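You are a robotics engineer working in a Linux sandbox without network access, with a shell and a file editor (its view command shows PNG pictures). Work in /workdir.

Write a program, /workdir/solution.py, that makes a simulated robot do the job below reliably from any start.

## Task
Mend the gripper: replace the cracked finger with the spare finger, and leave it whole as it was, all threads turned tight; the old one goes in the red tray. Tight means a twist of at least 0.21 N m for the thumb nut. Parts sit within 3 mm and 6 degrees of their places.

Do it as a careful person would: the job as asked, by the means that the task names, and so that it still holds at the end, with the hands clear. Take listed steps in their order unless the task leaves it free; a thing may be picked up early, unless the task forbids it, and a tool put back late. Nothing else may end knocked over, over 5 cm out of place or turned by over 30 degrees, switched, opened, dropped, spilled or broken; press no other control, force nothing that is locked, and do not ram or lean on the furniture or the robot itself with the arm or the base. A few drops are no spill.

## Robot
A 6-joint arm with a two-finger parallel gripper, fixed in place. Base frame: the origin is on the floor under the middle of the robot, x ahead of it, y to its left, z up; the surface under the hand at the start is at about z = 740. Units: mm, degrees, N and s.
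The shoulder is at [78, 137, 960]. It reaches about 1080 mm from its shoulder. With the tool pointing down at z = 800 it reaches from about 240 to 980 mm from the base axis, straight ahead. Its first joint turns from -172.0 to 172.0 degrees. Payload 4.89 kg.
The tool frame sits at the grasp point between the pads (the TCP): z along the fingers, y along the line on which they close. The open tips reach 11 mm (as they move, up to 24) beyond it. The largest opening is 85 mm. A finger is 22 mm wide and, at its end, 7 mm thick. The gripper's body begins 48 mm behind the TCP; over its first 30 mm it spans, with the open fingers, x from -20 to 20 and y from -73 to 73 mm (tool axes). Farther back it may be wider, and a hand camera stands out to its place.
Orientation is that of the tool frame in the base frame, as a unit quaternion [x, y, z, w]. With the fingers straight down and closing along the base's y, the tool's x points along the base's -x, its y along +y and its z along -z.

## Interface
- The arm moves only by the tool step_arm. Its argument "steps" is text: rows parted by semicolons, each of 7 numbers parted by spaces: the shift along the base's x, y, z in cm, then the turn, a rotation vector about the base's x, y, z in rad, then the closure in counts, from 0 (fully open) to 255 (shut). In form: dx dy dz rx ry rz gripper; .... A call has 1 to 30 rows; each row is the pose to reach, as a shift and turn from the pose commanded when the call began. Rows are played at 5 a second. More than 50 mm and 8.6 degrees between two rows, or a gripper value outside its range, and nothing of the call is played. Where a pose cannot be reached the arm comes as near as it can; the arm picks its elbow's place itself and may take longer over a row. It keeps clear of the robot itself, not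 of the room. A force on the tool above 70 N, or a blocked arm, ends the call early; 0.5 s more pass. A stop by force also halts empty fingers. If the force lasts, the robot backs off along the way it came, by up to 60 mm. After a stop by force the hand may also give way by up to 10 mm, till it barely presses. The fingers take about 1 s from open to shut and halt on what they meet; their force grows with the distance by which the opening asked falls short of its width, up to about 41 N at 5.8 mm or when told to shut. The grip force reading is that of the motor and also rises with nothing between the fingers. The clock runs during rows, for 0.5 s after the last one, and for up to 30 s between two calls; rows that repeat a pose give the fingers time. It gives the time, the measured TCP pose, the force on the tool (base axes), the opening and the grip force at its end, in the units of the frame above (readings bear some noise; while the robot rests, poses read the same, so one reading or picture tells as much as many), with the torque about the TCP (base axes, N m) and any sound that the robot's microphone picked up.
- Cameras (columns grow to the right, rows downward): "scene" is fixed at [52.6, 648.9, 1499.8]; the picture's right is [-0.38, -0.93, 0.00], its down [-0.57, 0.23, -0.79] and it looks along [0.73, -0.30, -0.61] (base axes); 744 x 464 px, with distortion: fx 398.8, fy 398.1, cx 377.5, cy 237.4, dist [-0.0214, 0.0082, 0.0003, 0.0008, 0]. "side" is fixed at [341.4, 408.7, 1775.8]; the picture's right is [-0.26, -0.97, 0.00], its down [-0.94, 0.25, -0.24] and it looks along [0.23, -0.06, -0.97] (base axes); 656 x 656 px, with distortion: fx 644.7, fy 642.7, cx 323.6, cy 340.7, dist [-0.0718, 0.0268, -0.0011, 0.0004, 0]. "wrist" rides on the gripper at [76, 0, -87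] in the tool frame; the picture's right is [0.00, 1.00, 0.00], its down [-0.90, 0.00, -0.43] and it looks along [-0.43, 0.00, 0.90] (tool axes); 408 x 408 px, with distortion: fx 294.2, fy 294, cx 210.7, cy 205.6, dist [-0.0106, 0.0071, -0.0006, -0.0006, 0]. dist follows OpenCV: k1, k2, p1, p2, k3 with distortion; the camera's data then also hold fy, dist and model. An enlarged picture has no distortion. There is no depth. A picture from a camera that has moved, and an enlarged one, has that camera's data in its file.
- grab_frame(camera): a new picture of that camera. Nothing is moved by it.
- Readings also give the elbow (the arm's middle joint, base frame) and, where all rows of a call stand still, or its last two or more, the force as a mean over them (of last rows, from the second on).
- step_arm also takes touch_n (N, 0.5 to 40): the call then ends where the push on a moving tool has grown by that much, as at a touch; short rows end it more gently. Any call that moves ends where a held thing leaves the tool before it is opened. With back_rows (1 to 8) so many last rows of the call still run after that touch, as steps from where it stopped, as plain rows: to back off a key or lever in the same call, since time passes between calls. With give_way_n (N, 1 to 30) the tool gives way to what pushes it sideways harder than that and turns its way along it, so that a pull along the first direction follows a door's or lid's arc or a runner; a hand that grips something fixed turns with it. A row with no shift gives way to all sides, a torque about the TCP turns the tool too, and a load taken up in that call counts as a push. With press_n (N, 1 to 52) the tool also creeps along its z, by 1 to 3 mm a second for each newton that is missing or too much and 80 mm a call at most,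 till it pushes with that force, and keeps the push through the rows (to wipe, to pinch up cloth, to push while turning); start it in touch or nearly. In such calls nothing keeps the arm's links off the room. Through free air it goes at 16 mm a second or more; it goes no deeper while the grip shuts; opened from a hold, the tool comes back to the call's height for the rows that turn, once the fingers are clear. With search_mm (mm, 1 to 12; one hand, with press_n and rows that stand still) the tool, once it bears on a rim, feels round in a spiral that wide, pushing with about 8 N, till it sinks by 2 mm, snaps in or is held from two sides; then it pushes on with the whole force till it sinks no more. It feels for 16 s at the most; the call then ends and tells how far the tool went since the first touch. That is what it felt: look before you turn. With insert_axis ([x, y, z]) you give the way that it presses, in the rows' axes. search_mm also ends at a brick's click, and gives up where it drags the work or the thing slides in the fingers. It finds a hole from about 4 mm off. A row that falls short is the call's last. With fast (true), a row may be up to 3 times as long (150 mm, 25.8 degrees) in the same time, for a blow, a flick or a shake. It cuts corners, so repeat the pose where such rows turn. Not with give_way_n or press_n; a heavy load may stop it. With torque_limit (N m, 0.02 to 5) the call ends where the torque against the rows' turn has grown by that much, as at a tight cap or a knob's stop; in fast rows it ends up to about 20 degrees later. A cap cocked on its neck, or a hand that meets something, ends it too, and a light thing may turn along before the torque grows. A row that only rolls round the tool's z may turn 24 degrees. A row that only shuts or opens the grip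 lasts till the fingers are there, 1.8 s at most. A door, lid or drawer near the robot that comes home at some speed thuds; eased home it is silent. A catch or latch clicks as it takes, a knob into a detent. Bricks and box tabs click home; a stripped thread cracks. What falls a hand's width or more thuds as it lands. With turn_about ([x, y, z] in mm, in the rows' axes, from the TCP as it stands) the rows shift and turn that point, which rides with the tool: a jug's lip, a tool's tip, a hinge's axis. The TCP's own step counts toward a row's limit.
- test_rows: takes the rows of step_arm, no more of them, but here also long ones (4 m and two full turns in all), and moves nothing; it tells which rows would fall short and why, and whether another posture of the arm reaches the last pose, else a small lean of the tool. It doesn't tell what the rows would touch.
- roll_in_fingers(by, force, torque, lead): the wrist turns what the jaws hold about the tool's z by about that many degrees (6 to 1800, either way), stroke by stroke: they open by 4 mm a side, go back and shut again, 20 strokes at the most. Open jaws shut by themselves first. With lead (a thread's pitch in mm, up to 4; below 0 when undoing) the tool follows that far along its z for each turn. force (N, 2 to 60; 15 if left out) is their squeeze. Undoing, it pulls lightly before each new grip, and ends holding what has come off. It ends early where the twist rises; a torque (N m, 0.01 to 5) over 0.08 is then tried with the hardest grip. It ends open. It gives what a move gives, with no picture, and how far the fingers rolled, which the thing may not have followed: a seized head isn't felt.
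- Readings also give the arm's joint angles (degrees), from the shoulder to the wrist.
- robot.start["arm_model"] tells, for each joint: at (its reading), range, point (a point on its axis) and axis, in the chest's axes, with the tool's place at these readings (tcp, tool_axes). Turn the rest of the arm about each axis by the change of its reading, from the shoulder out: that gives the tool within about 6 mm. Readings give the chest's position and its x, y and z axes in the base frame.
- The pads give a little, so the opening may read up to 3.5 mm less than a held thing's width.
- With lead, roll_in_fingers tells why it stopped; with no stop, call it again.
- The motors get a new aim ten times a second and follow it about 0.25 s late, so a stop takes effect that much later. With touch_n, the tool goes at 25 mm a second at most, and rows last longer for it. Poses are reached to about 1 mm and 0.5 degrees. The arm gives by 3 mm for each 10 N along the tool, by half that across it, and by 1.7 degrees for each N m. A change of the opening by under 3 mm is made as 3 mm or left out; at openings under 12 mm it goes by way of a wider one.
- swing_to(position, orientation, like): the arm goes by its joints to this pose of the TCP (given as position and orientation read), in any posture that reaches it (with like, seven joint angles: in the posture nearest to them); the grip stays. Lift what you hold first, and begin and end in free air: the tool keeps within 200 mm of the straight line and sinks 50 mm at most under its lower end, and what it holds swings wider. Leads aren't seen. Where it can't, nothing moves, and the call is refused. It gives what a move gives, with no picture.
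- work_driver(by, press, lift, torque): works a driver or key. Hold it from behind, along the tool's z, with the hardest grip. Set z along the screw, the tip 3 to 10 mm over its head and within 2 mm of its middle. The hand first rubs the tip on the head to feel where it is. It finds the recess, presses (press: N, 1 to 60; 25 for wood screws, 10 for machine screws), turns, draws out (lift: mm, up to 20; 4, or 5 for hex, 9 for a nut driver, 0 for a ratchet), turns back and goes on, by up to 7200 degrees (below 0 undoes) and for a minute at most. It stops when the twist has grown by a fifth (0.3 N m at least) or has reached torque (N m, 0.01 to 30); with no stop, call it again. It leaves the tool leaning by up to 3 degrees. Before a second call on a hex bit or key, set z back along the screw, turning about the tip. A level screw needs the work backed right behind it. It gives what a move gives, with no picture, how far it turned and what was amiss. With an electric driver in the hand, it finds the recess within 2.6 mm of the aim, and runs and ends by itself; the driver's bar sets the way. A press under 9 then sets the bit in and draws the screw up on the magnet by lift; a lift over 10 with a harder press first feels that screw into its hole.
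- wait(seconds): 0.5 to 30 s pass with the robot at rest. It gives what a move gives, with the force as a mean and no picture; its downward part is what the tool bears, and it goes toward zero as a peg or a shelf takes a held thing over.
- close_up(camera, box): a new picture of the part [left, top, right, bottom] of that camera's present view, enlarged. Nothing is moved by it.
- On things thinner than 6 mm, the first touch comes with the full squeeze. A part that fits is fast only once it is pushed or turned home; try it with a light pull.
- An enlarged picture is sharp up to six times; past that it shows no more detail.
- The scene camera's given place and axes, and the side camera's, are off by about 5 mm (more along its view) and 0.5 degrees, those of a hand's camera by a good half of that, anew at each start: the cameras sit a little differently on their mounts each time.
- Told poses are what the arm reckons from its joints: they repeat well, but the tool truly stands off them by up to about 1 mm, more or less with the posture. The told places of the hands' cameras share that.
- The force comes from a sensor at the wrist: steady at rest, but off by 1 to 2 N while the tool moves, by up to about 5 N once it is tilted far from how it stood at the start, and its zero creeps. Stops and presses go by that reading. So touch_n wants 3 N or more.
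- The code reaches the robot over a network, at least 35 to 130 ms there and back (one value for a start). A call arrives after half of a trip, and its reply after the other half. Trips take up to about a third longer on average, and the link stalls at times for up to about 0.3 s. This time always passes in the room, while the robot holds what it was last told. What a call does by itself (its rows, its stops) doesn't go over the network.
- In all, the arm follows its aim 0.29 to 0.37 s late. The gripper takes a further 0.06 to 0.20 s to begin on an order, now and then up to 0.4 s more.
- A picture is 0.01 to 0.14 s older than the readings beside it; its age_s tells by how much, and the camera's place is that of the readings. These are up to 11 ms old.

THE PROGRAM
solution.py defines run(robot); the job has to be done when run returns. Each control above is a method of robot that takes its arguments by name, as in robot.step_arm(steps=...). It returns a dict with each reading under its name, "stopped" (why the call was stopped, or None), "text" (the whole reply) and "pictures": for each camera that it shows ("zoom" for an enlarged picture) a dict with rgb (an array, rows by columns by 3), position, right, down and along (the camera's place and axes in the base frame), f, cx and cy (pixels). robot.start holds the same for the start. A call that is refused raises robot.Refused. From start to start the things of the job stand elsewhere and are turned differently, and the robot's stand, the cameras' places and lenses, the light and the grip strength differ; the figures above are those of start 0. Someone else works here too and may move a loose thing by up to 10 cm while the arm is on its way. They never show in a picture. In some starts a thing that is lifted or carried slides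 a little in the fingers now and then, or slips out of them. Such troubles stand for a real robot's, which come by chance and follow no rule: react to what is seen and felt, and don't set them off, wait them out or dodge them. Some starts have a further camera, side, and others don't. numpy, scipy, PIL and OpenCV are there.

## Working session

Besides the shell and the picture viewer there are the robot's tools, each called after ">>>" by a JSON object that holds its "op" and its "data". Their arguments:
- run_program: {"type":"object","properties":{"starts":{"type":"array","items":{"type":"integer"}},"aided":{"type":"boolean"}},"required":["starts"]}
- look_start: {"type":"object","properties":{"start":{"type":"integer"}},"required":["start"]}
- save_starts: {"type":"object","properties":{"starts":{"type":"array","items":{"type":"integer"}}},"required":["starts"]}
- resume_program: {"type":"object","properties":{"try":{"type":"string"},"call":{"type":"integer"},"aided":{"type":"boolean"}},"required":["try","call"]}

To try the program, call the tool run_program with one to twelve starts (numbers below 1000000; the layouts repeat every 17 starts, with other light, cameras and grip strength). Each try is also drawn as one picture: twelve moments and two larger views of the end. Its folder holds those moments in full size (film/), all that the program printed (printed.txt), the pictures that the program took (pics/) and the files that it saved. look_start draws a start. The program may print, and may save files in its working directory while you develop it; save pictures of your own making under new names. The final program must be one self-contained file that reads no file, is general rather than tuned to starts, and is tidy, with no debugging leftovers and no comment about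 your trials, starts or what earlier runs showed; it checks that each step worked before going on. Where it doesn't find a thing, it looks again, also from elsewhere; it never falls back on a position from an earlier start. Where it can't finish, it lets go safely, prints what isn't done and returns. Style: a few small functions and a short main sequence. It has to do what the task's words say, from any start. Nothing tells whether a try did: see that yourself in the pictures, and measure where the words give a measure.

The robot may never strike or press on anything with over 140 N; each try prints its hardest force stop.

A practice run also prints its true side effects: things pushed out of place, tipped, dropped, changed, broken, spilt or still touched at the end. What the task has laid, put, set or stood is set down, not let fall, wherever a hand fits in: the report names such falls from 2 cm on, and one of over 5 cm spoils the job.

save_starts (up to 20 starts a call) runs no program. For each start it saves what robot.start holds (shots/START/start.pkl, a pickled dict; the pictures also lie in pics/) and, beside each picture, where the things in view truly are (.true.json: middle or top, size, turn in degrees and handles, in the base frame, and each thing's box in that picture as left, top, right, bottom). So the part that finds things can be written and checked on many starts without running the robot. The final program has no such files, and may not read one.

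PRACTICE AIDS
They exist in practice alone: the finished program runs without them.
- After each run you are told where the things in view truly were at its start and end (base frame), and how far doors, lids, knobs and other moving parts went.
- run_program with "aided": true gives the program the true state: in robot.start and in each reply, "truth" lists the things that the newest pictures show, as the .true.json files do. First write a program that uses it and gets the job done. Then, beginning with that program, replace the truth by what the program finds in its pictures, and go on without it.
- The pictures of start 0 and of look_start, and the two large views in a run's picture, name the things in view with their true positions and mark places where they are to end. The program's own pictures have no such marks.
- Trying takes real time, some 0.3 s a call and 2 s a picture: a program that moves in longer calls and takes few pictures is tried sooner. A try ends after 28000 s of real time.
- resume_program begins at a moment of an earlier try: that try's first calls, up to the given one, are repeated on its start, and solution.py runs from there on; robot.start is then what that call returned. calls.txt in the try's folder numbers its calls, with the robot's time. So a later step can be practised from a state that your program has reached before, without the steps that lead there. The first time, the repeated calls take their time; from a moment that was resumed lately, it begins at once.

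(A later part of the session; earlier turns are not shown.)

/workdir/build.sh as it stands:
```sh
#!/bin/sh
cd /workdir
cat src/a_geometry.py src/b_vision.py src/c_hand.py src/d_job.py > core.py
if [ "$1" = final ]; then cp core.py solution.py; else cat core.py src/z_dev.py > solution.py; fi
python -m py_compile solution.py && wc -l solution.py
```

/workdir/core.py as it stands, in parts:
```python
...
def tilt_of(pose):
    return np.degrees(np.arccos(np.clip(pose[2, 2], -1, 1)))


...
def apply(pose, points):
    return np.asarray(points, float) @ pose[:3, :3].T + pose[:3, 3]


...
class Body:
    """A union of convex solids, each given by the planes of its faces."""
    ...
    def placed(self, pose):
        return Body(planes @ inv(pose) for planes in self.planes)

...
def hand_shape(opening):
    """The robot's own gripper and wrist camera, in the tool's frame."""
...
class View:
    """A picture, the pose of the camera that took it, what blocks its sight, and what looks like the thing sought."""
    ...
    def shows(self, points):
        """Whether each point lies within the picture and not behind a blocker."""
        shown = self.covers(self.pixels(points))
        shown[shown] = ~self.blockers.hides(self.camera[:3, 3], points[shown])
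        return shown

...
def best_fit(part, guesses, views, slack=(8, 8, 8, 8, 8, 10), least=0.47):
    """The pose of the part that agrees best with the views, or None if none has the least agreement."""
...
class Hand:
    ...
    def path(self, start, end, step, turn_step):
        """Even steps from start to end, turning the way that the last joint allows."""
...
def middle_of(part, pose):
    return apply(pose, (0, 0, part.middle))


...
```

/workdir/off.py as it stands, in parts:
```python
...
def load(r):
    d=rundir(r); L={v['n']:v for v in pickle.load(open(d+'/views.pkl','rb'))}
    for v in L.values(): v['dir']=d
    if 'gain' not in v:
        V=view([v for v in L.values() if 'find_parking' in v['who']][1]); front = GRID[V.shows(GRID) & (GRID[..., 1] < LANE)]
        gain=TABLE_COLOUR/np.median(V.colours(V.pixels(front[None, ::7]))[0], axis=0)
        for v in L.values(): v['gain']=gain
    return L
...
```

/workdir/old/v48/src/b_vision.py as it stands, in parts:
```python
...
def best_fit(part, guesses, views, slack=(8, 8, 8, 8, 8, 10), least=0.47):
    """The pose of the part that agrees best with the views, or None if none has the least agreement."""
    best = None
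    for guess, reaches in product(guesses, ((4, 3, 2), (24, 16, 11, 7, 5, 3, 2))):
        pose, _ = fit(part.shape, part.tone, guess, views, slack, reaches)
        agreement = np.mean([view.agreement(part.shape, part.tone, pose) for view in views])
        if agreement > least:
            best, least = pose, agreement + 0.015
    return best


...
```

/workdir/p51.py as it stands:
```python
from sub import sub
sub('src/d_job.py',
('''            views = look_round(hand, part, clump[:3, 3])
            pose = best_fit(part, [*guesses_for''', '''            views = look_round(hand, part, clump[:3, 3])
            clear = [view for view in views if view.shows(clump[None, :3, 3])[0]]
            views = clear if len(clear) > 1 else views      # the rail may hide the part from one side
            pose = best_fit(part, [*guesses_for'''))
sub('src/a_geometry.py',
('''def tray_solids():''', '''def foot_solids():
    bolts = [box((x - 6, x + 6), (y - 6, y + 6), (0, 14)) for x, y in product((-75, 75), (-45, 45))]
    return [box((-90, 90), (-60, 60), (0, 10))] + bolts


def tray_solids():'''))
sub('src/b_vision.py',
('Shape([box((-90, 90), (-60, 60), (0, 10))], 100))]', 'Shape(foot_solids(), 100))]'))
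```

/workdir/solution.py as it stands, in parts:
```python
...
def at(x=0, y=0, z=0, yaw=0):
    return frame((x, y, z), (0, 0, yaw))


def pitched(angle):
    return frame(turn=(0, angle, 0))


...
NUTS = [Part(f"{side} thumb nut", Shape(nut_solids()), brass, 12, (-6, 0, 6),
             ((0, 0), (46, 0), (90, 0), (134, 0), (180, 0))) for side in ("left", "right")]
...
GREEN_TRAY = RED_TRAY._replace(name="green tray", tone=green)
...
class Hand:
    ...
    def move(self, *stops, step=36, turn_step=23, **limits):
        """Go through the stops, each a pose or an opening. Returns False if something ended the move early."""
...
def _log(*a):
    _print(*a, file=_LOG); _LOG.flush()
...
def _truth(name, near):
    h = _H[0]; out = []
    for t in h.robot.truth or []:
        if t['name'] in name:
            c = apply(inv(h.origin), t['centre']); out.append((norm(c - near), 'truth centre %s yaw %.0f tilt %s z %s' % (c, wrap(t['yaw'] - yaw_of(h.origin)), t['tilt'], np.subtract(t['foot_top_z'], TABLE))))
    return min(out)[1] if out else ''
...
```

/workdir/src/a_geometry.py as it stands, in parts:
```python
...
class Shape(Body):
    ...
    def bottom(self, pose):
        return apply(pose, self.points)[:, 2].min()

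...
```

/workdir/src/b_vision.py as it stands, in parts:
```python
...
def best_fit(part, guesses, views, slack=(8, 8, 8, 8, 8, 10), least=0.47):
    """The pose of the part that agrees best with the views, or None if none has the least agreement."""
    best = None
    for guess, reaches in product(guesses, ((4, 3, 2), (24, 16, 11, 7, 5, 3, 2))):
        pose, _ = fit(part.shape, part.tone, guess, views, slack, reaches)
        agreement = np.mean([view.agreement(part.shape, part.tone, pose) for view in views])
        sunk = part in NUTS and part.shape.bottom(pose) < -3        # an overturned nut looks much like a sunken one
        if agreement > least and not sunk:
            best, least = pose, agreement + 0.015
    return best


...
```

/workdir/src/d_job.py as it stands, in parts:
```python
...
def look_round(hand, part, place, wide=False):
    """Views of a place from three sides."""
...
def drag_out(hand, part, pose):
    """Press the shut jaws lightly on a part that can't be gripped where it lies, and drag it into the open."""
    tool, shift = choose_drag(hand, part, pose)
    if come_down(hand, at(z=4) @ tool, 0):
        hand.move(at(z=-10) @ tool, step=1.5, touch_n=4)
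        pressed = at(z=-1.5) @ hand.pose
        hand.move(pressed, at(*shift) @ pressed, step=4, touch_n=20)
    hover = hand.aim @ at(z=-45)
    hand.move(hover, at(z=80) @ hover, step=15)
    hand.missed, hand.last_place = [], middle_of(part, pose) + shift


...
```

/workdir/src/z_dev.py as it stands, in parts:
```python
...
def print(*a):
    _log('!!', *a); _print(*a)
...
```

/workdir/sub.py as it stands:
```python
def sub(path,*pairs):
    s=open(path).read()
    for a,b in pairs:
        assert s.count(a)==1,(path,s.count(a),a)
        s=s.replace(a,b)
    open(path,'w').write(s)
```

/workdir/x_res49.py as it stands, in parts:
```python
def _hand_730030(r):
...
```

```bash
cd /workdir && d=$(ls -d runs/*_start730030 | tail -1); grep -v "look_round\|survey\|align\|trays" $d/log.txt | cut -c1-200 | head -90
```

```text
>> take_off ['right thumb nut'] real 4
>> search ['right thumb nut', ''] real 4
    fit right thumb nut [106.77 32.26 17.04 | yaw -116.38 zx -0.08 zy -0.02] tilt 180 agree [0.43 0.75] (4.1s) truth centre [106.93  32.89   9.  ] yaw -23 tilt 180 z [ 0. 18.]
<< search [106.77 32.26 17.04 | yaw -116.38 zx -0.08 zy -0.02]
>> drag_out ['right thumb nut', '[106.77 32.26 17.04 | yaw -116.38 zx -0.08 zy -0.02]'] real 39
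15 t420 drag_out/come_down/move r1  [107.73 37.99 150.20 | yaw 179.87 zx -0.24 zy 0.08] F[0.4, 0.2, -0.1] M[-0.04, 0.04, 0.01] w0.0 g35  
16 t426 come_down/travel/move r27  [106.41 65.49 149.90 | yaw 90.26 zx -0.19 zy 30.27] F[-1.1, 0.0, 0.6] M[-0.05, -0.2, 0.01] w0.0 g35  
19 t433 drag_out/come_down/move r19 {'touch_n': 8} [106.33 42.89 47.70 | yaw 89.55 zx -0.26 zy 30.13] F[-0.1, 0.0, 0.3] M[-0.04, -0.06, 0.01] w0.0 g35  
20 t435 fetch/drag_out/move r10 {'touch_n': 4} [106.63 43.09 43.50 | yaw 89.55 zx -0.26 zy 30.02] F[-0.3, -0.3, 0.3] M[0.0, -0.04, -0.01] w0.0 g34 STOP stopped in row 6: the force on the tool changed 
21 t438 fetch/drag_out/move r10 {'touch_n': 20} [131.31 67.91 41.70 | yaw 89.55 zx -0.26 zy 30.02] F[-1.3, -0.3, 0.8] M[-0.03, -0.23, 0.0] w0.0 g35  
22 t440 fetch/drag_out/move r9  [130.90 90.21 160.90 | yaw 89.55 zx -0.26 zy 30.02] F[-1.5, -0.7, 0.3] M[0.05, -0.2, -0.04] w0.0 g35  
<< drag_out None
>> search ['right thumb nut', ''] real 66
    fit right thumb nut [107.48 32.29 17.61 | yaw 147.80 zx -0.33 zy 0.52] tilt 179 agree [0.17 0.87] (3.3s) truth centre [107.93  33.89   9.  ] yaw -23 tilt 180 z [ 0. 18.]
<< search [107.48 32.29 17.61 | yaw 147.80 zx -0.33 zy 0.52]
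>> turn_up ['right thumb nut', '[107.48 32.29 17.61 | yaw 147.80 zx -0.33 zy 0.52]', 'plain False w30 [107.42 38.40 29.77 | yaw 90.00 zx 0.00 zy 0.00]'] real 102
>> grasp ['right thumb nut', '[107.48 32.29 17.61 | yaw 147.80 zx -0.33 zy 0.52]', '[107.42 38.40 29.77 | yaw -90.00 zx -0.00 zy -0.00]', ''] real 102
37 t481 grasp/come_down/move r1  [106.93 32.79 149.80 | yaw -179.64 zx -0.00 zy 0.16] F[-0.2, -0.5, -1.0] M[0.05, -0.05, 0.01] w42.0 g0  
38 t484 come_down/travel/move r16  [107.13 38.09 150.20 | yaw 90.15 zx -0.11 zy -0.00] F[-0.6, -0.2, -1.0] M[0.03, -0.09, 0.01] w42.0 g0  
41 t492 grasp/come_down/move r21 {'touch_n': 8} [107.83 39.19 34.90 | yaw 90.15 zx -0.11 zy 0.11] F[-0.7, 0.0, -0.4] M[0.0, -0.11, -0.01] w42.0 g0 STOP stopped in row 21: the force on the tool changed
42 t494 turn_up/grasp/move r6  [108.53 38.69 80.00 | yaw 90.15 zx 0.34 zy 0.23] F[0.8, -0.2, -0.8] M[0.03, 0.11, 0.0] w42.0 g0  
!! Setback: the right thumb nut could not be gripped.
>> find_parking [] real 117
<< find_parking None
    ['[110.00 -166.00 0.00 | yaw 180.00 zx 0.00 zy 0.00]', '[0.00 -150.00 0.00 | yaw 180.00 zx 0.00 zy 0.00]', '[-164.00 -166.00 0.00 | yaw 180.00 zx 0.00 zy 0.00]', '[0.00 -260.00 0.00 | yaw 180.00 z
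>> take_off ['right thumb nut'] real 129
>> search ['right thumb nut', ''] real 129
    fit right thumb nut [107.28 32.40 16.93 | yaw -165.86 zx -0.12 zy 0.23] tilt 180 agree [0.27 0.86] (3.5s) truth centre [107.93  33.89   9.  ] yaw -23 tilt 180 z [ 0. 18.]
<< search [107.28 32.40 16.93 | yaw -165.86 zx -0.12 zy 0.23]
>> drag_out ['right thumb nut', '[107.28 32.40 16.93 | yaw -165.86 zx -0.12 zy 0.23]'] real 162
65 t553 drag_out/come_down/move r1  [106.43 34.59 150.50 | yaw 179.87 zx 0.08 zy 0.73] F[-0.4, 0.3, -0.3] M[-0.06, -0.07, 0.02] w0.0 g24  
66 t557 come_down/travel/move r20  [107.41 64.29 150.50 | yaw 90.10 zx 0.20 zy 30.02] F[-1.3, -0.8, 1.2] M[0.05, -0.27, -0.05] w0.0 g24  
69 t565 drag_out/come_down/move r19 {'touch_n': 8} [107.03 42.49 47.40 | yaw 89.84 zx -0.21 zy 29.66] F[-0.5, -0.5, 1.1] M[0.01, -0.17, -0.03] w0.0 g24  
70 t566 fetch/drag_out/move r10 {'touch_n': 4} [106.93 42.39 43.60 | yaw 89.84 zx -0.21 zy 29.66] F[-1.5, -0.2, 1.1] M[-0.01, -0.28, 0.0] w0.0 g34 STOP stopped in row 6: the force on the tool changed 
71 t569 fetch/drag_out/move r10 {'touch_n': 20} [131.81 67.41 42.30 | yaw 89.71 zx -0.18 zy 29.80] F[-1.6, 0.8, 1.0] M[-0.16, -0.29, 0.05] w0.0 g23  
72 t572 fetch/drag_out/move r9  [131.80 89.41 161.10 | yaw 89.84 zx -0.21 zy 29.66] F[-2.0, -0.3, 0.2] M[-0.03, -0.29, -0.02] w0.0 g24  
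<< drag_out None
>> search ['right thumb nut', ''] real 184
    fit right thumb nut [112.27 37.61 17.74 | yaw -117.29 zx -0.32 zy 2.23] tilt 178 agree [0.56 0.73] (3.3s) truth centre [111.93  38.9    9.  ] yaw -23 tilt 180 z [ 0. 18.]
<< search [112.27 37.61 17.74 | yaw -117.29 zx -0.32 zy 2.23]
>> turn_up ['right thumb nut', '[112.27 37.61 17.74 | yaw -117.29 zx -0.32 zy 2.23]', 'plain False w30 [112.20 38.07 29.50 | yaw 90.00 zx 0.00 zy 0.00]'] real 218
>> grasp ['right thumb nut', '[112.27 37.61 17.74 | yaw -117.29 zx -0.32 zy 2.23]', '[112.20 38.07 29.50 | yaw -90.00 zx 0.00 zy 0.00]', ''] real 218
87 t613 grasp/come_down/move r1  [112.23 39.00 150.20 | yaw 179.87 zx -0.08 zy 0.24] F[-0.9, 0.0, -0.7] M[0.0, -0.17, 0.01] w42.8 g0  
88 t617 come_down/travel/move r16  [112.43 38.50 149.50 | yaw 89.81 zx 0.11 zy 0.11] F[0.3, -0.5, -0.1] M[0.07, 0.02, 0.0] w42.8 g0  
91 t624 grasp/come_down/move r21 {'touch_n': 8} [112.93 39.80 30.50 | yaw 90.27 zx 0.23 zy 0.34] F[3.4, -1.3, 1.5] M[0.17, 0.12, -0.05] w42.8 g0  
92 t627 turn_up/grasp/move r2  [112.33 39.60 30.40 | yaw 90.04 zx -0.23 zy 0.34] F[6.4, 0.3, 1.6] M[0.14, 0.31, -0.02] w27.5 g43  
<< grasp [0.47 -0.07 11.75 | yaw -152.71 zx 2.23 zy -0.32]
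93 t628 fetch/turn_up/move r3  [112.72 54.40 31.90 | yaw 90.15 zx -0.23 zy 0.23] F[-0.6, 0.2, -0.5] M[-0.06, -0.1, -0.01] w27.5 g42  
94 t638 turn_up/carry/move r29  [-0.15 -149.97 57.50 | yaw 90.15 zx -0.23 zy 0.23] F[0.5, -0.7, -1.0] M[0.07, 0.02, 0.0] w27.5 g42  
95 t640 set_down/carry/move r3  [-0.05 -149.87 57.60 | yaw 90.15 zx -0.23 zy 0.23] F[0.6, -1.2, -1.0] M[0.15, 0.03, 0.0] w27.5 g43  
>> lower ['[0.07 -150.47 18.56 | yaw -117.29 zx -0.32 zy 2.23]', ''] real 249
98 t645 set_down/lower/move r20 {'touch_n': 5} [0.15 -150.37 30.60 | yaw 90.15 zx 0.12 zy -0.34] F[0.0, -0.3, -0.1] M[0.05, -0.05, 0.01] w27.5 g43 STOP stopped in row 14: the force on the tool changed
<< lower 0.28157962188071295
99 t647 set_down/release/move r6  [0.35 -150.67 75.60 | yaw 90.15 zx 0.12 zy -0.34] F[0.1, -0.5, -0.4] M[0.06, -0.01, -0.02] w42.8 g0  
<< turn_up None
>> search ['right thumb nut', ''] real 256
    fit right thumb nut [-0.29 -151.70 17.70 | yaw 64.15 zx 1.81 zy 0.12] tilt 178 agree [0.67 0.78 0.31] (4.4s) truth centre [   0.05 -151.17    9.  ] yaw -22 tilt 180 z [ 0. 18.]
<< search [-0.29 -151.70 17.70 | yaw 64.15 zx 1.81 zy 0.12]
>> turn_up ['right thumb nut', '[-0.29 -151.70 17.70 | yaw 64.15 zx 1.81 zy 0.12]', 'plain True w30 [5.59 -151.68 27.94 | yaw 180.00 zx 30.00 zy -0.00]'] real 282
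>> grasp ['right thumb nut', '[-0.29 -151.70 17.70 | yaw 64.15 zx 1.81 zy 0.12]', '[9.34 -151.68 27.94 | yaw -0.00 zx -30.00 zy 0.00]', ''] real 282
114 t686 grasp/come_down/move r1  [2.55 -152.67 149.90 | yaw 179.71 zx -0.32 zy 0.00] F[-0.2, -0.4, 0.0] M[0.04, -0.04, 0.01] w42.3 g0  
115 t688 come_down/travel/move r8  [32.25 -151.25 150.20 | yaw 179.63 zx 29.49 zy 0.09] F[0.0, 0.4, 1.1] M[-0.11, -0.04, 0.03] w42.3 g0  
118 t696 grasp/come_down/move r22 {'touch_n': 8} [9.95 -151.87 27.70 | yaw -179.74 zx 30.18 zy 0.24] F[-0.1, 0.4, 0.8] M[-0.1, -0.09, 0.03] w42.3 g0  
119 t698 turn_up/grasp/move r2  [9.95 -151.87 27.90 | yaw -179.74 zx 30.18 zy 0.24] F[-0.2, 0.5, 0.9] M[-0.12, -0.09, 0.02] w27.5 g42  
<< grasp [-3.22 0.02 13.68 | yaw 112.34 zx -31.81 zy 0.12]
120 t699 turn_up/carry/move r3  [9.65 -149.67 56.30 | yaw -179.74 zx 30.18 zy 0.24] F[0.0, 0.3, 0.0] M[-0.08, -0.06, 0.01] w27.5 g43  
121 t705 set_down/carry/move r13  [-22.65 -149.99 55.00 | yaw 179.79 zx -59.94 zy -0.24] F[0.0, -2.0, -1.9] M[-0.02, 0.0, -0.04] w27.5 g43  
>> lower ['[-11.99 -150.02 14.56 | yaw 90.99 zx 88.19 zy 0.12]', ''] real 307
124 t711 set_down/lower/move r21 {'touch_n': 5} [-22.85 -149.59 23.50 | yaw 179.80 zx -59.80 zy -0.24] F[0.3, -1.5, -0.3] M[-0.04, 0.02, -0.05] w27.5 g43 STOP stopped in row 16: the force on the tool 
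<< lower -0.6854896306884868
125 t713 set_down/release/move r6  [-22.85 -149.89 68.30 | yaw -179.98 zx -59.69 zy -0.21] F[0.3, -1.7, -1.9] M[-0.14, 0.02, -0.09] w42.8 g0  
<< turn_up None
>> search ['right thumb nut', ''] real 315
    fit right thumb nut [-12.79 -149.20 13.47 | yaw -33.38 zx 88.14 zy 0.08] tilt 88 agree [0.79 0.59 0.24] (4.8s) truth centre [  -3.95 -149.18   14.  ] yaw -90 tilt 90 z [-6. 33.]
<< search [-12.79 -149.20 13.47 | yaw -33.38 zx 88.14 zy 0.08]
>> turn_up ['right thumb nut', '[-12.79 -149.20 13.47 | yaw -33.38 zx 88.14 zy 0.08]', 'plain True w30 [4.70 -149.17 27.62 | yaw -179.92 zx 30.00 zy 0.04]'] real 352
>> grasp ['right thumb nut', '[-12.79 -149.20 13.47 | yaw -33.38 zx 88.14 zy 0.08]', '[11.36 -149.16 27.83 | yaw 0.08 zx -30.00 zy -0.04]', ''] real 352
141 t757 grasp/come_down/move r1  [-2.15 -150.18 150.20 | yaw -179.88 zx -0.00 zy 0.32] F[-0.5, 0.1, -0.1] M[-0.03, -0.11, 0.0] w42.3 g0  
142 t759 come_down/travel/move r8  [33.85 -149.45 149.80 | yaw -179.81 zx 29.92 zy 0.14] F[-0.3, 0.9, 0.0] M[-0.11, -0.08, 0.01] w42.3 g0  
145 t767 grasp/come_down/move r22 {'touch_n': 8} [11.75 -149.27 27.90 | yaw -179.67 zx 30.25 zy 0.00] F[-0.5, 0.2, 0.9] M[-0.08, -0.13, 0.0] w42.3 g0  
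146 t770 turn_up/grasp/move r2  [11.85 -149.27 28.00 | yaw -179.67 zx 30.10 zy 0.00] F[-0.6, 0.7, 0.9] M[-0.12, -0.09, 0.02] w27.5 g43  
<< grasp [-13.73 0.00 24.51 | yaw -177.67 zx -58.14 zy 0.00]
147 t771 turn_up/carry/move r3  [11.85 -149.57 57.30 | yaw -179.53 zx 30.08 zy -0.13] F[-1.0, 0.9, -0.8] M[-0.1, -0.17, -0.05] w27.5 g43  
148 t778 set_down/carry/move r13  [-13.85 -149.18 55.90 | yaw -179.86 zx -58.02 zy -0.43] F[-0.3, -1.6, -2.1] M[-0.06, -0.05, 0.01] w27.5 g43  
>> lower ['[0.00 -150.00 0.05 | yaw -1.23 zx -0.00 zy 0.00]', ''] real 380
151 t783 set_down/lower/move r21 {'touch_n': 5} [-13.55 -150.38 24.60 | yaw -179.80 zx -58.38 zy 0.29] F[0.2, -0.8, -0.2] M[-0.08, -0.02, -0.03] w27.5 g43 STOP stopped in row 15: the force on the tool
<< lower -0.051155142721430735
152 t786 set_down/release/move r6  [-13.45 -150.58 69.40 | yaw -179.80 zx -58.24 zy 0.29] F[0.2, -1.4, -0.8] M[-0.03, 0.02, -0.08] w42.8 g0  
<< turn_up None
>> search ['right thumb nut', ''] real 389
```

```bash
cd /workdir && python - <<'EOF'
from sub import sub
sub('src/d_job.py',
('''        hand.move(at(z=-10) @ tool, step=1.5, touch_n=4)
        pressed = at(z=-1.5) @ hand.pose
        hand.move(pressed, at(*shift) @ pressed, step=4, touch_n=20)
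''', '''        hand.move(at(z=-10) @ tool, step=1.5, touch_n=4)
        hand.move(*[hand.aim] * 5, at(*shift) @ hand.aim, step=3, press_n=8, insert_axis=[0, 0, -1])
'''))
EOF
cat > x_res50.py <<'EOF'
def _run(r):
    h = _hand_730030(r)
    h.places[GREEN_TRAY] = at(267.3, -102.9, 0, 154.4)
    pose = at(106.9, 32.9, 18) @ pitched(180)
    drag_out(h, NUTS[1], pose)
    look_round(h, NUTS[1], h.last_place)
    _log(_truth('right thumb nut', h.last_place))
EOF
./build.sh && cat x_res49.py x_res50.py >> solution.py && python -m py_compile solution.py
```

```text
1346 solution.py
```

>>> {"op": "resume_program", "data": {"try": "055_start730030", "call": 105, "aided": true}}

```text
start 730030: the program ran to its end; ended at 415 s after 16 calls; force stops 0; side effects: none; picture: runs/060_start730030/film.png
truly, at the start (base frame, mm): blue finger middle [640.0, 430.0, 820.0], turned -90.0 degrees; blue finger middle [640.0, 365.0, 820.0], turned -90.0 degrees; blue finger middle [640.0, 300.0, 820.0], turned -90.0 degrees; spare finger middle [542.0, 35.0, 772.0], turned -116.0 degrees; blue finger middle [640.0, 170.0, 820.0], turned -90.0 degrees; keeper plate middle [640.0, 300.0, 809.0], turned -90.0 degrees; thumb nut middle [640.0, 478.0, 815.0], turned -90.0 degrees; thumb nut middle [640.0, 122.0, 815.0], turned -90.0 degrees; cracked finger middle [640.0, 235.0, 820.0], turned -90.0 degrees; red tray top [714.0, 520.0, 744.0], turned -96.0 degrees; green tray middle [542.0, 35.0, 750.0], turned -116.0 degrees
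truly, at the end (base frame, mm): blue finger middle [640.0, 430.0, 820.0], turned -90.0 degrees; blue finger middle [640.0, 365.0, 820.0], turned -90.0 degrees; blue finger middle [640.0, 300.0, 820.0], turned -90.0 degrees; spare finger middle [540.0, 34.0, 772.0], turned -116.0 degrees; blue finger middle [640.0, 170.0, 820.0], turned -90.0 degrees; keeper plate middle [640.0, 300.0, 809.0], turned -90.0 degrees; thumb nut middle [474.0, 410.0, 749.0], turned -68.0 degrees; thumb nut middle [673.0, 193.0, 749.0], turned -113.0 degrees; cracked finger middle [640.0, 235.0, 820.0], turned -90.0 degrees; red tray top [714.0, 520.0, 744.0], turned -96.0 degrees; leaflet middle [915.0, 269.0, 873.0], turned -85.0 degrees; green tray middle [538.0, 32.0, 750.0], turned -115.0 degrees; red tray middle [714.0, 520.0, 750.0], turned -96.0 degrees; box of shims middle [1029.0, 0.0, 768.0], turned -89.0 degrees; box of dowels middle [1025.0, -68.0, 760.0], turned -91.0 degrees
calls 14 sim 414.6 real 29
```

```bash
cd /workdir && d=$(ls -d runs/*_start730030 | tail -1); grep -v "look_round\|survey\|align\|trays" $d/log.txt | cut -c1-260 | head -90
```

```text
>> drag_out ['right thumb nut', '[106.90 32.90 18.00 | yaw 180.00 zx 0.00 zy 0.00]'] real 3
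1 t384 drag_out/come_down/move r1  [-60.22 -200.51 270.00 | yaw 0.04 zx -0.32 zy -0.00] F[-0.1, -0.9, -0.5] M[0.12, -0.01, 0.01] w0.0 g35  
2 t389 come_down/travel/move r25  [107.41 65.49 150.20 | yaw 90.07 zx 0.09 zy 30.13] F[-1.0, -0.7, 0.4] M[0.03, -0.16, -0.04] w0.0 g35  
5 t396 drag_out/come_down/move r19 {'touch_n': 8} [107.23 43.09 48.00 | yaw 89.97 zx -0.24 zy 29.80] F[-1.4, -0.4, 0.2] M[0.0, -0.19, -0.01] w0.0 g35  
6 t398 run/drag_out/move r10 {'touch_n': 4} [107.23 43.39 43.20 | yaw 89.97 zx -0.24 zy 29.80] F[-1.6, -1.1, 0.9] M[0.08, -0.29, -0.05] w0.0 g35 STOP stopped in row 6: the force on the tool changed by as much as was asked; the commanded pose now lies on the ro
7 t402 run/drag_out/move r17 {'press_n': 8, 'insert_axis': [0, 0, -1]} [131.11 67.31 25.50 | yaw 90.00 zx -0.13 zy 30.13] F[-4.3, 2.6, 8.9] M[0.05, -0.07, 0.02] w0.0 g35  
8 t405 run/drag_out/move r9  [131.90 90.51 142.10 | yaw 89.97 zx -0.24 zy 29.80] F[-1.1, -1.0, -0.4] M[0.09, -0.13, -0.07] w0.0 g35  
<< drag_out None
truth centre [106.93  32.89   9.  ] yaw -23 tilt 180 z [ 0. 18.]
!! calls 14 sim 414.6 real 29
```

```bash
cd /workdir && mkdir -p old/drag && cp -r src old/drag/ && ls old/v48 old/v48/src 2>/dev/null; S=old/v48/src; [ -d $S ] || S=old/v48; cp $S/a_geometry.py $S/b_vision.py $S/c_hand.py $S/d_job.py $S/z_dev.py src/ && ./build.sh final && cmp solution.py old/v48/solution.py && python p51.py && python - <<'EOF'
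from sub import sub
sub('src/b_vision.py',
('''        if agreement > least:
            best, least''', '''        sunk = part in NUTS and part.shape.bottom(pose) < -3        # an overturned nut looks much like a sunken one
        if agreement > least and not sunk:
            best, least'''))
EOF
./build.sh final && diff old/v48/solution.py solution.py; awk 'length>120' solution.py; python -m pyflakes solution.py 2>/dev/null; grep -n "open(\|pickle\|truth\|imwrite" solution.py; mkdir -p old/v49 && cp -r src solution.py old/v49/
```

```text
old/v48:
solution.py
src

old/v48/src:
a_geometry.py
b_vision.py
c_hand.py
d_job.py
z_dev.py
1194 solution.py
1202 solution.py
183a184,188
> def foot_solids():
>     bolts = [box((x - 6, x + 6), (y - 6, y + 6), (0, 14)) for x, y in product((-75, 75), (-45, 45))]
>     return [box((-90, 90), (-60, 60), (0, 10))] + bolts
> 
> 
260c265
<          Part("foot", Shape([box((-90, 90), (-60, 60), (0, 10))], 100))]
---
>          Part("foot", Shape(foot_solids(), 100))]
401c406,407
<         if agreement > least:
---
>         sunk = part in NUTS and part.shape.bottom(pose) < -3        # an overturned nut looks much like a sunken one
>         if agreement > least and not sunk:
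771a778,779
>             clear = [view for view in views if view.shows(clump[None, :3, 3])[0]]
>             views = clear if len(clear) > 1 else views      # the rail may hide the part from one side
```

```bash
cd /workdir && cat > e48.py <<'EOF'
import pickle, numpy as np, cv2, sys, glob, os, time
import core as S
np.set_printoptions(precision=2, suppress=True, linewidth=220)
def f(T): return 'None' if T is None else '[%.1f %.1f %.1f tilt %.0f]' % (*T[:3,3], S.tilt_of(T))
known = {p.name: p for p in (*S.NUTS, S.PLATE, S.SPARE, S.CRACKED, S.RED_TRAY, S.GREEN_TRAY, *S.STAND)}
total = dropped = 0; t0 = time.time()
files = sorted(glob.glob('runs/0[345]*/views.pkl'), reverse=True)[int(sys.argv[1])::2]
for p in files:
    d = os.path.dirname(p)
    if '730030' in d or time.time() - t0 > 100: continue
    try: V = pickle.load(open(p, 'rb'))
    except Exception: continue
    for i, v in enumerate(V):
        for F in v.get('fits', []):
            if len(F['guesses']) < 8 or F['views'] != 3 or 'places' not in v: continue
            part = known.get(F['part'], S.SPARE)
            def view(v):
                im = cv2.imread(d+'/x_%03d.png' % v['n'])
                if im is None: return None
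                jaws = S.Body(S.hand_shape(v['width']).planes[:-1]).placed(v['tool'])
                sur = sum((known.get(k, S.SPARE).shape.placed(q) for k, q in v['places'].items() if k != F['part']), S.Body())
                return S.View(dict(v['pic'], rgb=im[:, :, ::-1]), v['tool'] @ v['mount'], v['gain'], jaws + sur + S.LEAFLET)
            views = [view(u) for u in V[i-2:i+1]]
            if None in views: continue
            mid = S.middle_of(part, F['pose']) if F['pose'] is not None else np.median([S.middle_of(part, g) for g in F['guesses']], axis=0)
            clear = [w for w in views if w.shows(mid[None])[0]]
            total += 1
            sunk = F['pose'] is not None and part in S.NUTS and part.shape.bottom(F['pose']) < -3
            if len(clear) == 2 or sunk:
                dropped += 1
                q = S.best_fit(part, F['guesses'], clear if len(clear) > 1 else views)
                tr = [(np.round(S.apply(S.inv(v['origin']), t['centre'])), t['tilt']) for t in v['truth'] or [] if t['name'] in F['part']]
                print(d[5:], F['part'], 'sunk' * sunk, f(F['pose']), '->', f(q), [x for x in tr if np.linalg.norm(x[0] - mid) < 40], flush=True)
print(total, dropped, len(files))
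EOF
OMP_NUM_THREADS=1 python e48.py 0 > o0.txt 2>&1 & OMP_NUM_THREADS=1 python e48.py 1 > o1.txt 2>&1; wait; cat o0.txt o1.txt
```

```text
200 0 75
030_start15 cracked finger  None -> None []
212 1 75
```

>>> {"op": "run_program", "data": {"starts": [840037,840038,840039,840040,840041,840042,840043,840044,840045,840046,840047,840048], "aided": false}}

```text
start 840037: the program ran to its end; ended at 1051 s after 378 calls; force stops 0; side effects: none; picture: runs/061_start840037/film.png
truly, at the start (base frame, mm): blue finger middle [640.0, 430.0, 820.0], turned -90.0 degrees; blue finger middle [640.0, 365.0, 820.0], turned -90.0 degrees; blue finger middle [640.0, 300.0, 820.0], turned -90.0 degrees; spare finger middle [542.0, 35.0, 772.0], turned -116.0 degrees; blue finger middle [640.0, 170.0, 820.0], turned -90.0 degrees; keeper plate middle [640.0, 300.0, 809.0], turned -90.0 degrees; thumb nut middle [640.0, 478.0, 815.0], turned -90.0 degrees; thumb nut middle [640.0, 122.0, 815.0], turned -90.0 degrees; cracked finger middle [640.0, 235.0, 820.0], turned -90.0 degrees; red tray top [714.0, 520.0, 744.0], turned -96.0 degrees
truly, at the end (base frame, mm): blue finger middle [640.0, 430.0, 820.0], turned -90.0 degrees; blue finger middle [640.0, 365.0, 820.0], turned -90.0 degrees; blue finger middle [640.0, 300.0, 820.0], turned -90.0 degrees; spare finger middle [640.0, 235.0, 820.0], turned -90.0 degrees; blue finger middle [640.0, 170.0, 820.0], turned -90.0 degrees; keeper plate middle [641.0, 301.0, 809.0], turned -90.0 degrees; thumb nut middle [640.0, 478.0, 815.0], turned -97.0 degrees; thumb nut middle [640.0, 122.0, 815.0], turned -94.0 degrees; cracked finger middle [698.0, 521.0, 772.0], turned -96.0 degrees; red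 tray top [714.0, 520.0, 744.0], turned -96.0 degrees; green tray middle [542.0, 35.0, 750.0], turned -116.0 degrees; leaflet middle [915.0, 269.0, 873.0], turned -85.0 degrees
The gripper is mended.

start 840038: the program ran to its end; ended at 1076 s after 392 calls; force stops 0; side effects: none; picture: runs/061_start840038/film.png
truly, at the start (base frame, mm): blue finger middle [640.0, 480.0, 820.0], turned -90.0 degrees; blue finger middle [640.0, 415.0, 820.0], turned -90.0 degrees; blue finger middle [640.0, 350.0, 820.0], turned -90.0 degrees; spare finger middle [589.0, 42.0, 772.0], turned -125.0 degrees; blue finger middle [640.0, 220.0, 820.0], turned -90.0 degrees; keeper plate middle [640.0, 350.0, 809.0], turned -90.0 degrees; thumb nut middle [640.0, 528.0, 815.0], turned -90.0 degrees; thumb nut middle [640.0, 172.0, 815.0], turned -90.0 degrees; cracked finger middle [640.0, 285.0, 820.0], turned -90.0 degrees; red tray top [636.0, 627.0, 744.0], turned -152.0 degrees; green tray middle [589.0, 42.0, 750.0], turned -125.0 degrees
truly, at the end (base frame, mm): blue finger middle [640.0, 480.0, 820.0], turned -90.0 degrees; blue finger middle [640.0, 415.0, 820.0], turned -90.0 degrees; blue finger middle [640.0, 350.0, 820.0], turned -90.0 degrees; spare finger middle [640.0, 285.0, 820.0], turned -90.0 degrees; blue finger middle [640.0, 220.0, 820.0], turned -90.0 degrees; keeper plate middle [640.0, 351.0, 809.0], turned -90.0 degrees; thumb nut middle [640.0, 528.0, 815.0], turned -93.0 degrees; thumb nut middle [640.0, 172.0, 815.0], turned -93.0 degrees; cracked finger middle [636.0, 627.0, 772.0], turned -92.0 degrees; red tray top [636.0, 627.0, 744.0], turned -152.0 degrees; green tray middle [589.0, 42.0, 750.0], turned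 -125.0 degrees; leaflet middle [831.0, 328.0, 873.0], turned -90.0 degrees
The gripper is mended.

start 840039: the program ran to its end; ended at 1003 s after 378 calls; force stops 0; side effects: none; picture: runs/061_start840039/film.png
truly, at the start (base frame, mm): blue finger middle [740.0, 80.0, 820.0], turned -90.0 degrees; blue finger middle [740.0, 15.0, 820.0], turned -90.0 degrees; blue finger middle [740.0, -50.0, 820.0], turned -90.0 degrees; spare finger middle [781.0, -385.0, 772.0], turned -78.0 degrees; blue finger middle [740.0, -180.0, 820.0], turned -90.0 degrees; keeper plate middle [740.0, -50.0, 809.0], turned -90.0 degrees; thumb nut middle [740.0, 128.0, 815.0], turned -90.0 degrees; thumb nut middle [740.0, -228.0, 815.0], turned -90.0 degrees; cracked finger middle [740.0, -115.0, 820.0], turned -90.0 degrees; red tray top [716.0, 159.0, 744.0], turned 146.0 degrees; green tray middle [781.0, -385.0, 750.0], turned -78.0 degrees
truly, at the end (base frame, mm): blue finger middle [740.0, 80.0, 820.0], turned -90.0 degrees; blue finger middle [740.0, 15.0, 820.0], turned -90.0 degrees; blue finger middle [740.0, -50.0, 820.0], turned -90.0 degrees; spare finger middle [740.0, -115.0, 820.0], turned -90.0 degrees; blue finger middle [740.0, -180.0, 820.0], turned -90.0 degrees; keeper plate middle [740.0, -51.0, 809.0], turned -90.0 degrees; thumb nut middle [740.0, 128.0, 815.0], turned -97.0 degrees; thumb nut middle [740.0, -228.0, 815.0], turned -94.0 degrees; cracked finger middle [700.0, 178.0, 772.0], turned -34.0 degrees; red tray top [716.0, 159.0, 744.0], turned 146.0 degrees; green tray middle [781.0, -385.0, 750.0], turned -78.0 degrees; leaflet middle [930.0, -60.0, 873.0], turned -87.0 degrees
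The gripper is mended.

start 840040: the program ran to its end; ended at 1047 s after 375 calls; force stops 0; side effects: none; picture: runs/061_start840040/film.png
truly, at the start (base frame, mm): blue finger middle [640.0, 430.0, 820.0], turned -90.0 degrees; blue finger middle [640.0, 365.0, 820.0], turned -90.0 degrees; blue finger middle [640.0, 300.0, 820.0], turned -90.0 degrees; spare finger middle [538.0, 41.0, 772.0], turned -111.0 degrees; blue finger middle [640.0, 170.0, 820.0], turned -90.0 degrees; keeper plate middle [640.0, 300.0, 809.0], turned -90.0 degrees; thumb nut middle [640.0, 478.0, 815.0], turned -90.0 degrees; thumb nut middle [640.0, 122.0, 815.0], turned -90.0 degrees; cracked finger middle [640.0, 235.0, 820.0], turned -90.0 degrees; red tray top [672.0, 547.0, 744.0], turned -106.0 degrees
truly, at the end (base frame, mm): blue finger middle [640.0, 430.0, 820.0], turned -90.0 degrees; blue finger middle [640.0, 365.0, 820.0], turned -90.0 degrees; blue finger middle [640.0, 300.0, 820.0], turned -90.0 degrees; spare finger middle [640.0, 235.0, 820.0], turned -90.0 degrees; blue finger middle [640.0, 170.0, 820.0], turned -90.0 degrees; keeper plate middle [640.0, 301.0, 809.0], turned -90.0 degrees; thumb nut middle [640.0, 478.0, 815.0], turned -94.0 degrees; thumb nut middle [640.0, 122.0, 815.0], turned -91.0 degrees; cracked finger middle [672.0, 547.0, 772.0], turned -75.0 degrees; red tray top [672.0, 547.0, 744.0], turned -105.0 degrees; green tray middle [538.0, 41.0, 750.0], turned -111.0 degrees; leaflet middle [908.0, 313.0, 873.0], turned -80.0 degrees
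The gripper is mended.

start 840041: the program ran to its end; ended at 1061 s after 376 calls; force stops 0; side effects: none; picture: runs/061_start840041/film.png
truly, at the start (base frame, mm): blue finger middle [640.0, 580.0, 820.0], turned -90.0 degrees; blue finger middle [640.0, 515.0, 820.0], turned -90.0 degrees; blue finger middle [640.0, 450.0, 820.0], turned -90.0 degrees; spare finger middle [569.0, 235.0, 772.0], turned -98.0 degrees; blue finger middle [640.0, 320.0, 820.0], turned -90.0 degrees; keeper plate middle [640.0, 450.0, 809.0], turned -90.0 degrees; thumb nut middle [640.0, 628.0, 815.0], turned -90.0 degrees; thumb nut middle [640.0, 272.0, 815.0], turned -90.0 degrees; cracked finger middle [640.0, 385.0, 820.0], turned -90.0 degrees; red tray top [610.0, 722.0, 744.0], turned 87.0 degrees; green tray middle [569.0, 235.0, 750.0], turned -98.0 degrees; leaflet middle [857.0, 457.0, 873.0], turned -96.0 degrees
truly, at the end (base frame, mm): blue finger middle [640.0, 580.0, 820.0], turned -90.0 degrees; blue finger middle [640.0, 515.0, 820.0], turned -90.0 degrees; blue finger middle [640.0, 450.0, 820.0], turned -90.0 degrees; spare finger middle [640.0, 385.0, 820.0], turned -90.0 degrees; blue finger middle [640.0, 320.0, 820.0], turned -90.0 degrees; keeper plate middle [640.0, 451.0, 809.0], turned -90.0 degrees; thumb nut middle [640.0, 628.0, 815.0], turned -94.0 degrees; thumb nut middle [640.0, 272.0, 815.0], turned -93.0 degrees; cracked finger middle [610.0, 722.0, 772.0], turned -94.0 degrees; red tray top [610.0, 722.0, 744.0], turned 87.0 degrees; green tray middle [569.0, 235.0, 750.0], turned -98.0 degrees; leaflet middle [857.0, 457.0, 873.0], turned -96.0 degrees
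The gripper is mended.

start 840042: the program ran to its end; ended at 1042 s after 375 calls; force stops 0; side effects: none; picture: runs/061_start840042/film.png
truly, at the start (base frame, mm): blue finger middle [640.0, 480.0, 820.0], turned -90.0 degrees; blue finger middle [640.0, 415.0, 820.0], turned -90.0 degrees; blue finger middle [640.0, 350.0, 820.0], turned -90.0 degrees; spare finger middle [750.0, 72.0, 772.0], turned -123.0 degrees; blue finger middle [640.0, 220.0, 820.0], turned -90.0 degrees; keeper plate middle [640.0, 350.0, 809.0], turned -90.0 degrees; thumb nut middle [640.0, 528.0, 815.0], turned -90.0 degrees; thumb nut middle [640.0, 172.0, 815.0], turned -90.0 degrees; cracked finger middle [640.0, 285.0, 820.0], turned -90.0 degrees; red tray top [545.0, 543.0, 744.0], turned 94.0 degrees; green tray middle [750.0, 72.0, 750.0], turned -123.0 degrees; leaflet middle [866.0, 441.0, 873.0], turned -90.0 degrees; red tray middle [545.0, 543.0, 750.0], turned 94.0 degrees
truly, at the end (base frame, mm): blue finger middle [640.0, 480.0, 820.0], turned -90.0 degrees; blue finger middle [640.0, 415.0, 820.0], turned -90.0 degrees; blue finger middle [640.0, 350.0, 820.0], turned -90.0 degrees; spare finger middle [640.0, 285.0, 820.0], turned -89.0 degrees; blue finger middle [640.0, 220.0, 820.0], turned -90.0 degrees; keeper plate middle [640.0, 351.0, 809.0], turned -90.0 degrees; thumb nut middle [640.0, 528.0, 815.0], turned -91.0 degrees; thumb nut middle [640.0, 172.0, 815.0], turned -94.0 degrees; cracked finger middle [545.0, 543.0, 772.0], turned -86.0 degrees; red tray top [545.0, 543.0, 744.0], turned 94.0 degrees; green tray middle [750.0, 72.0, 750.0], turned -123.0 degrees; leaflet middle [866.0, 441.0, 873.0], turned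 -90.0 degrees
The gripper is mended.

start 840043: the program ran to its end; ended at 1044 s after 376 calls; force stops 0; side effects: none; picture: runs/061_start840043/film.png
truly, at the start (base frame, mm): blue finger middle [740.0, 530.0, 820.0], turned -90.0 degrees; blue finger middle [740.0, 465.0, 820.0], turned -90.0 degrees; blue finger middle [740.0, 400.0, 820.0], turned -90.0 degrees; spare finger middle [666.0, 113.0, 772.0], turned -85.0 degrees; blue finger middle [740.0, 270.0, 820.0], turned -90.0 degrees; keeper plate middle [740.0, 400.0, 809.0], turned -90.0 degrees; thumb nut middle [740.0, 578.0, 815.0], turned -90.0 degrees; thumb nut middle [740.0, 222.0, 815.0], turned -90.0 degrees; cracked finger middle [740.0, 335.0, 820.0], turned -90.0 degrees; red tray top [765.0, 635.0, 744.0], turned 156.0 degrees
truly, at the end (base frame, mm): blue finger middle [740.0, 530.0, 820.0], turned -90.0 degrees; blue finger middle [740.0, 465.0, 820.0], turned -90.0 degrees; blue finger middle [740.0, 400.0, 820.0], turned -90.0 degrees; spare finger middle [740.0, 335.0, 820.0], turned -90.0 degrees; blue finger middle [740.0, 270.0, 820.0], turned -90.0 degrees; keeper plate middle [740.0, 401.0, 809.0], turned -90.0 degrees; thumb nut middle [740.0, 578.0, 815.0], turned -94.0 degrees; thumb nut middle [740.0, 222.0, 815.0], turned -90.0 degrees; cracked finger middle [760.0, 640.0, 772.0], turned 63.0 degrees; red tray top [765.0, 635.0, 744.0], turned 156.0 degrees; green tray middle [666.0, 113.0, 750.0], turned -85.0 degrees; leaflet middle [1004.0, 413.0, 873.0], turned -81.0 degrees
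The gripper is mended.

start 840044: the program ran to its end; ended at 1069 s after 386 calls; force stops 0; side effects: none; picture: runs/061_start840044/film.png
truly, at the start (base frame, mm): blue finger middle [640.0, 530.0, 820.0], turned -90.0 degrees; blue finger middle [640.0, 465.0, 820.0], turned -90.0 degrees; blue finger middle [640.0, 400.0, 820.0], turned -90.0 degrees; spare finger middle [539.0, 232.0, 772.0], turned -111.0 degrees; blue finger middle [640.0, 270.0, 820.0], turned -90.0 degrees; keeper plate middle [640.0, 400.0, 809.0], turned -90.0 degrees; thumb nut middle [640.0, 578.0, 815.0], turned -90.0 degrees; thumb nut middle [640.0, 222.0, 815.0], turned -90.0 degrees; cracked finger middle [640.0, 335.0, 820.0], turned -90.0 degrees; red tray top [663.0, 656.0, 744.0], turned 75.0 degrees; green tray middle [539.0, 232.0, 750.0], turned -111.0 degrees
truly, at the end (base frame, mm): blue finger middle [640.0, 530.0, 820.0], turned -90.0 degrees; blue finger middle [640.0, 465.0, 820.0], turned -90.0 degrees; blue finger middle [640.0, 400.0, 820.0], turned -90.0 degrees; spare finger middle [640.0, 335.0, 820.0], turned -90.0 degrees; blue finger middle [640.0, 270.0, 820.0], turned -90.0 degrees; keeper plate middle [640.0, 400.0, 809.0], turned -90.0 degrees; thumb nut middle [640.0, 578.0, 815.0], turned -90.0 degrees; thumb nut middle [640.0, 222.0, 815.0], turned -97.0 degrees; cracked finger middle [663.0, 656.0, 772.0], turned -74.0 degrees; red tray top [663.0, 656.0, 744.0], turned 75.0 degrees; green tray middle [539.0, 232.0, 750.0], turned -111.0 degrees; leaflet middle [879.0, 425.0, 873.0], turned -94.0 degrees
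The gripper is mended.

start 840045: the program ran to its end; ended at 1259 s after 485 calls; force stops 0; side effects: none; picture: runs/061_start840045/film.png
truly, at the start (base frame, mm): blue finger middle [690.0, 580.0, 820.0], turned -90.0 degrees; blue finger middle [690.0, 515.0, 820.0], turned -90.0 degrees; blue finger middle [690.0, 450.0, 820.0], turned -90.0 degrees; spare finger middle [737.0, 142.0, 772.0], turned -119.0 degrees; blue finger middle [690.0, 320.0, 820.0], turned -90.0 degrees; keeper plate middle [690.0, 450.0, 809.0], turned -90.0 degrees; thumb nut middle [690.0, 628.0, 815.0], turned -90.0 degrees; thumb nut middle [690.0, 272.0, 815.0], turned -90.0 degrees; cracked finger middle [690.0, 385.0, 820.0], turned -90.0 degrees; red tray top [587.0, 605.0, 744.0], turned -38.0 degrees; red tray middle [587.0, 605.0, 750.0], turned -38.0 degrees
truly, at the end (base frame, mm): blue finger middle [690.0, 580.0, 820.0], turned -90.0 degrees; blue finger middle [690.0, 515.0, 820.0], turned -90.0 degrees; blue finger middle [690.0, 450.0, 820.0], turned -90.0 degrees; spare finger middle [690.0, 385.0, 820.0], turned -90.0 degrees; blue finger middle [690.0, 320.0, 820.0], turned -90.0 degrees; keeper plate middle [690.0, 451.0, 809.0], turned -90.0 degrees; thumb nut middle [690.0, 628.0, 815.0], turned -94.0 degrees; thumb nut middle [690.0, 272.0, 815.0], turned -86.0 degrees; cracked finger middle [587.0, 604.0, 772.0], turned -98.0 degrees; red tray top [587.0, 605.0, 744.0], turned -38.0 degrees; green tray middle [737.0, 142.0, 750.0], turned -119.0 degrees; leaflet middle [948.0, 490.0, 873.0], turned -90.0 degrees; red tray middle [587.0, 605.0, 750.0], turned -38.0 degrees
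Setback: the keeper plate did not get to its place.
Setback: the right thumb nut did not get to its place.
The gripper is mended.

start 840046: the program ran to its end; ended at 1165 s after 406 calls; force stops 0; side effects: none; picture: runs/061_start840046/film.png
truly, at the start (base frame, mm): blue finger middle [792.0, -466.0, 820.0], turned -135.0 degrees; blue finger middle [746.0, -512.0, 820.0], turned -135.0 degrees; blue finger middle [700.0, -558.0, 820.0], turned -135.0 degrees; spare finger middle [529.0, -766.0, 772.0], turned -109.0 degrees; blue finger middle [608.0, -650.0, 820.0], turned -135.0 degrees; keeper plate middle [700.0, -558.0, 809.0], turned -135.0 degrees; thumb nut middle [826.0, -432.0, 815.0], turned -135.0 degrees; thumb nut middle [574.0, -684.0, 815.0], turned -135.0 degrees; cracked finger middle [654.0, -604.0, 820.0], turned -135.0 degrees; red tray top [847.0, -406.0, 744.0], turned 63.0 degrees
truly, at the end (base frame, mm): blue finger middle [792.0, -466.0, 820.0], turned -135.0 degrees; blue finger middle [746.0, -512.0, 820.0], turned -135.0 degrees; blue finger middle [700.0, -558.0, 820.0], turned -135.0 degrees; spare finger middle [655.0, -604.0, 820.0], turned -135.0 degrees; blue finger middle [608.0, -650.0, 820.0], turned -135.0 degrees; keeper plate middle [700.0, -559.0, 809.0], turned -135.0 degrees; thumb nut middle [826.0, -432.0, 815.0], turned 176.0 degrees; thumb nut middle [574.0, -684.0, 815.0], turned -135.0 degrees; cracked finger middle [858.0, -384.0, 772.0], turned -116.0 degrees; red tray top [847.0, -406.0, 744.0], turned 63.0 degrees; green tray middle [529.0, -766.0, 750.0], turned -109.0 degrees; leaflet middle [871.0, -719.0, 873.0], turned -141.0 degrees
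Setback: the left thumb nut could not be gripped.
The gripper is mended.

start 840047: the program ran to its end; ended at 1015 s after 377 calls; force stops 0; side effects: none; picture: runs/061_start840047/film.png
truly, at the start (base frame, mm): blue finger middle [740.0, 480.0, 820.0], turned -90.0 degrees; blue finger middle [740.0, 415.0, 820.0], turned -90.0 degrees; blue finger middle [740.0, 350.0, 820.0], turned -90.0 degrees; spare finger middle [632.0, 45.0, 772.0], turned -84.0 degrees; blue finger middle [740.0, 220.0, 820.0], turned -90.0 degrees; keeper plate middle [740.0, 350.0, 809.0], turned -90.0 degrees; thumb nut middle [740.0, 528.0, 815.0], turned -90.0 degrees; thumb nut middle [740.0, 172.0, 815.0], turned -90.0 degrees; cracked finger middle [740.0, 285.0, 820.0], turned -90.0 degrees; red tray top [752.0, 564.0, 744.0], turned 124.0 degrees
truly, at the end (base frame, mm): blue finger middle [740.0, 480.0, 820.0], turned -90.0 degrees; blue finger middle [740.0, 415.0, 820.0], turned -90.0 degrees; blue finger middle [740.0, 350.0, 820.0], turned -90.0 degrees; spare finger middle [740.0, 285.0, 820.0], turned -90.0 degrees; blue finger middle [740.0, 220.0, 820.0], turned -90.0 degrees; keeper plate middle [740.0, 351.0, 809.0], turned -90.0 degrees; thumb nut middle [740.0, 528.0, 815.0], turned -94.0 degrees; thumb nut middle [740.0, 172.0, 815.0], turned -94.0 degrees; cracked finger middle [750.0, 581.0, 772.0], turned 95.0 degrees; red tray top [752.0, 564.0, 744.0], turned 124.0 degrees; green tray middle [632.0, 45.0, 750.0], turned -84.0 degrees; leaflet middle [1020.0, 329.0, 873.0], turned -90.0 degrees
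The gripper is mended.

start 840048: the program ran to its end; ended at 1028 s after 377 calls; force stops 0; side effects: none; picture: runs/061_start840048/film.png
truly, at the start (base frame, mm): blue finger middle [690.0, 430.0, 820.0], turned -90.0 degrees; blue finger middle [690.0, 365.0, 820.0], turned -90.0 degrees; blue finger middle [690.0, 300.0, 820.0], turned -90.0 degrees; spare finger middle [665.0, 7.0, 772.0], turned -126.0 degrees; blue finger middle [690.0, 170.0, 820.0], turned -90.0 degrees; keeper plate middle [690.0, 300.0, 809.0], turned -90.0 degrees; thumb nut middle [690.0, 478.0, 815.0], turned -90.0 degrees; thumb nut middle [690.0, 122.0, 815.0], turned -90.0 degrees; cracked finger middle [690.0, 235.0, 820.0], turned -90.0 degrees; red tray top [678.0, 525.0, 744.0], turned 37.0 degrees; red tray middle [678.0, 525.0, 750.0], turned 37.0 degrees
truly, at the end (base frame, mm): blue finger middle [690.0, 430.0, 820.0], turned -90.0 degrees; blue finger middle [690.0, 365.0, 820.0], turned -90.0 degrees; blue finger middle [690.0, 300.0, 820.0], turned -90.0 degrees; spare finger middle [690.0, 235.0, 820.0], turned -90.0 degrees; blue finger middle [690.0, 170.0, 820.0], turned -90.0 degrees; keeper plate middle [690.0, 300.0, 809.0], turned -90.0 degrees; thumb nut middle [690.0, 478.0, 815.0], turned -95.0 degrees; thumb nut middle [690.0, 122.0, 815.0], turned -94.0 degrees; cracked finger middle [673.0, 530.0, 772.0], turned 96.0 degrees; red tray top [678.0, 525.0, 744.0], turned 37.0 degrees; green tray middle [665.0, 7.0, 750.0], turned -126.0 degrees; leaflet middle [898.0, 239.0, 873.0], turned -84.0 degrees
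The gripper is mended.
```

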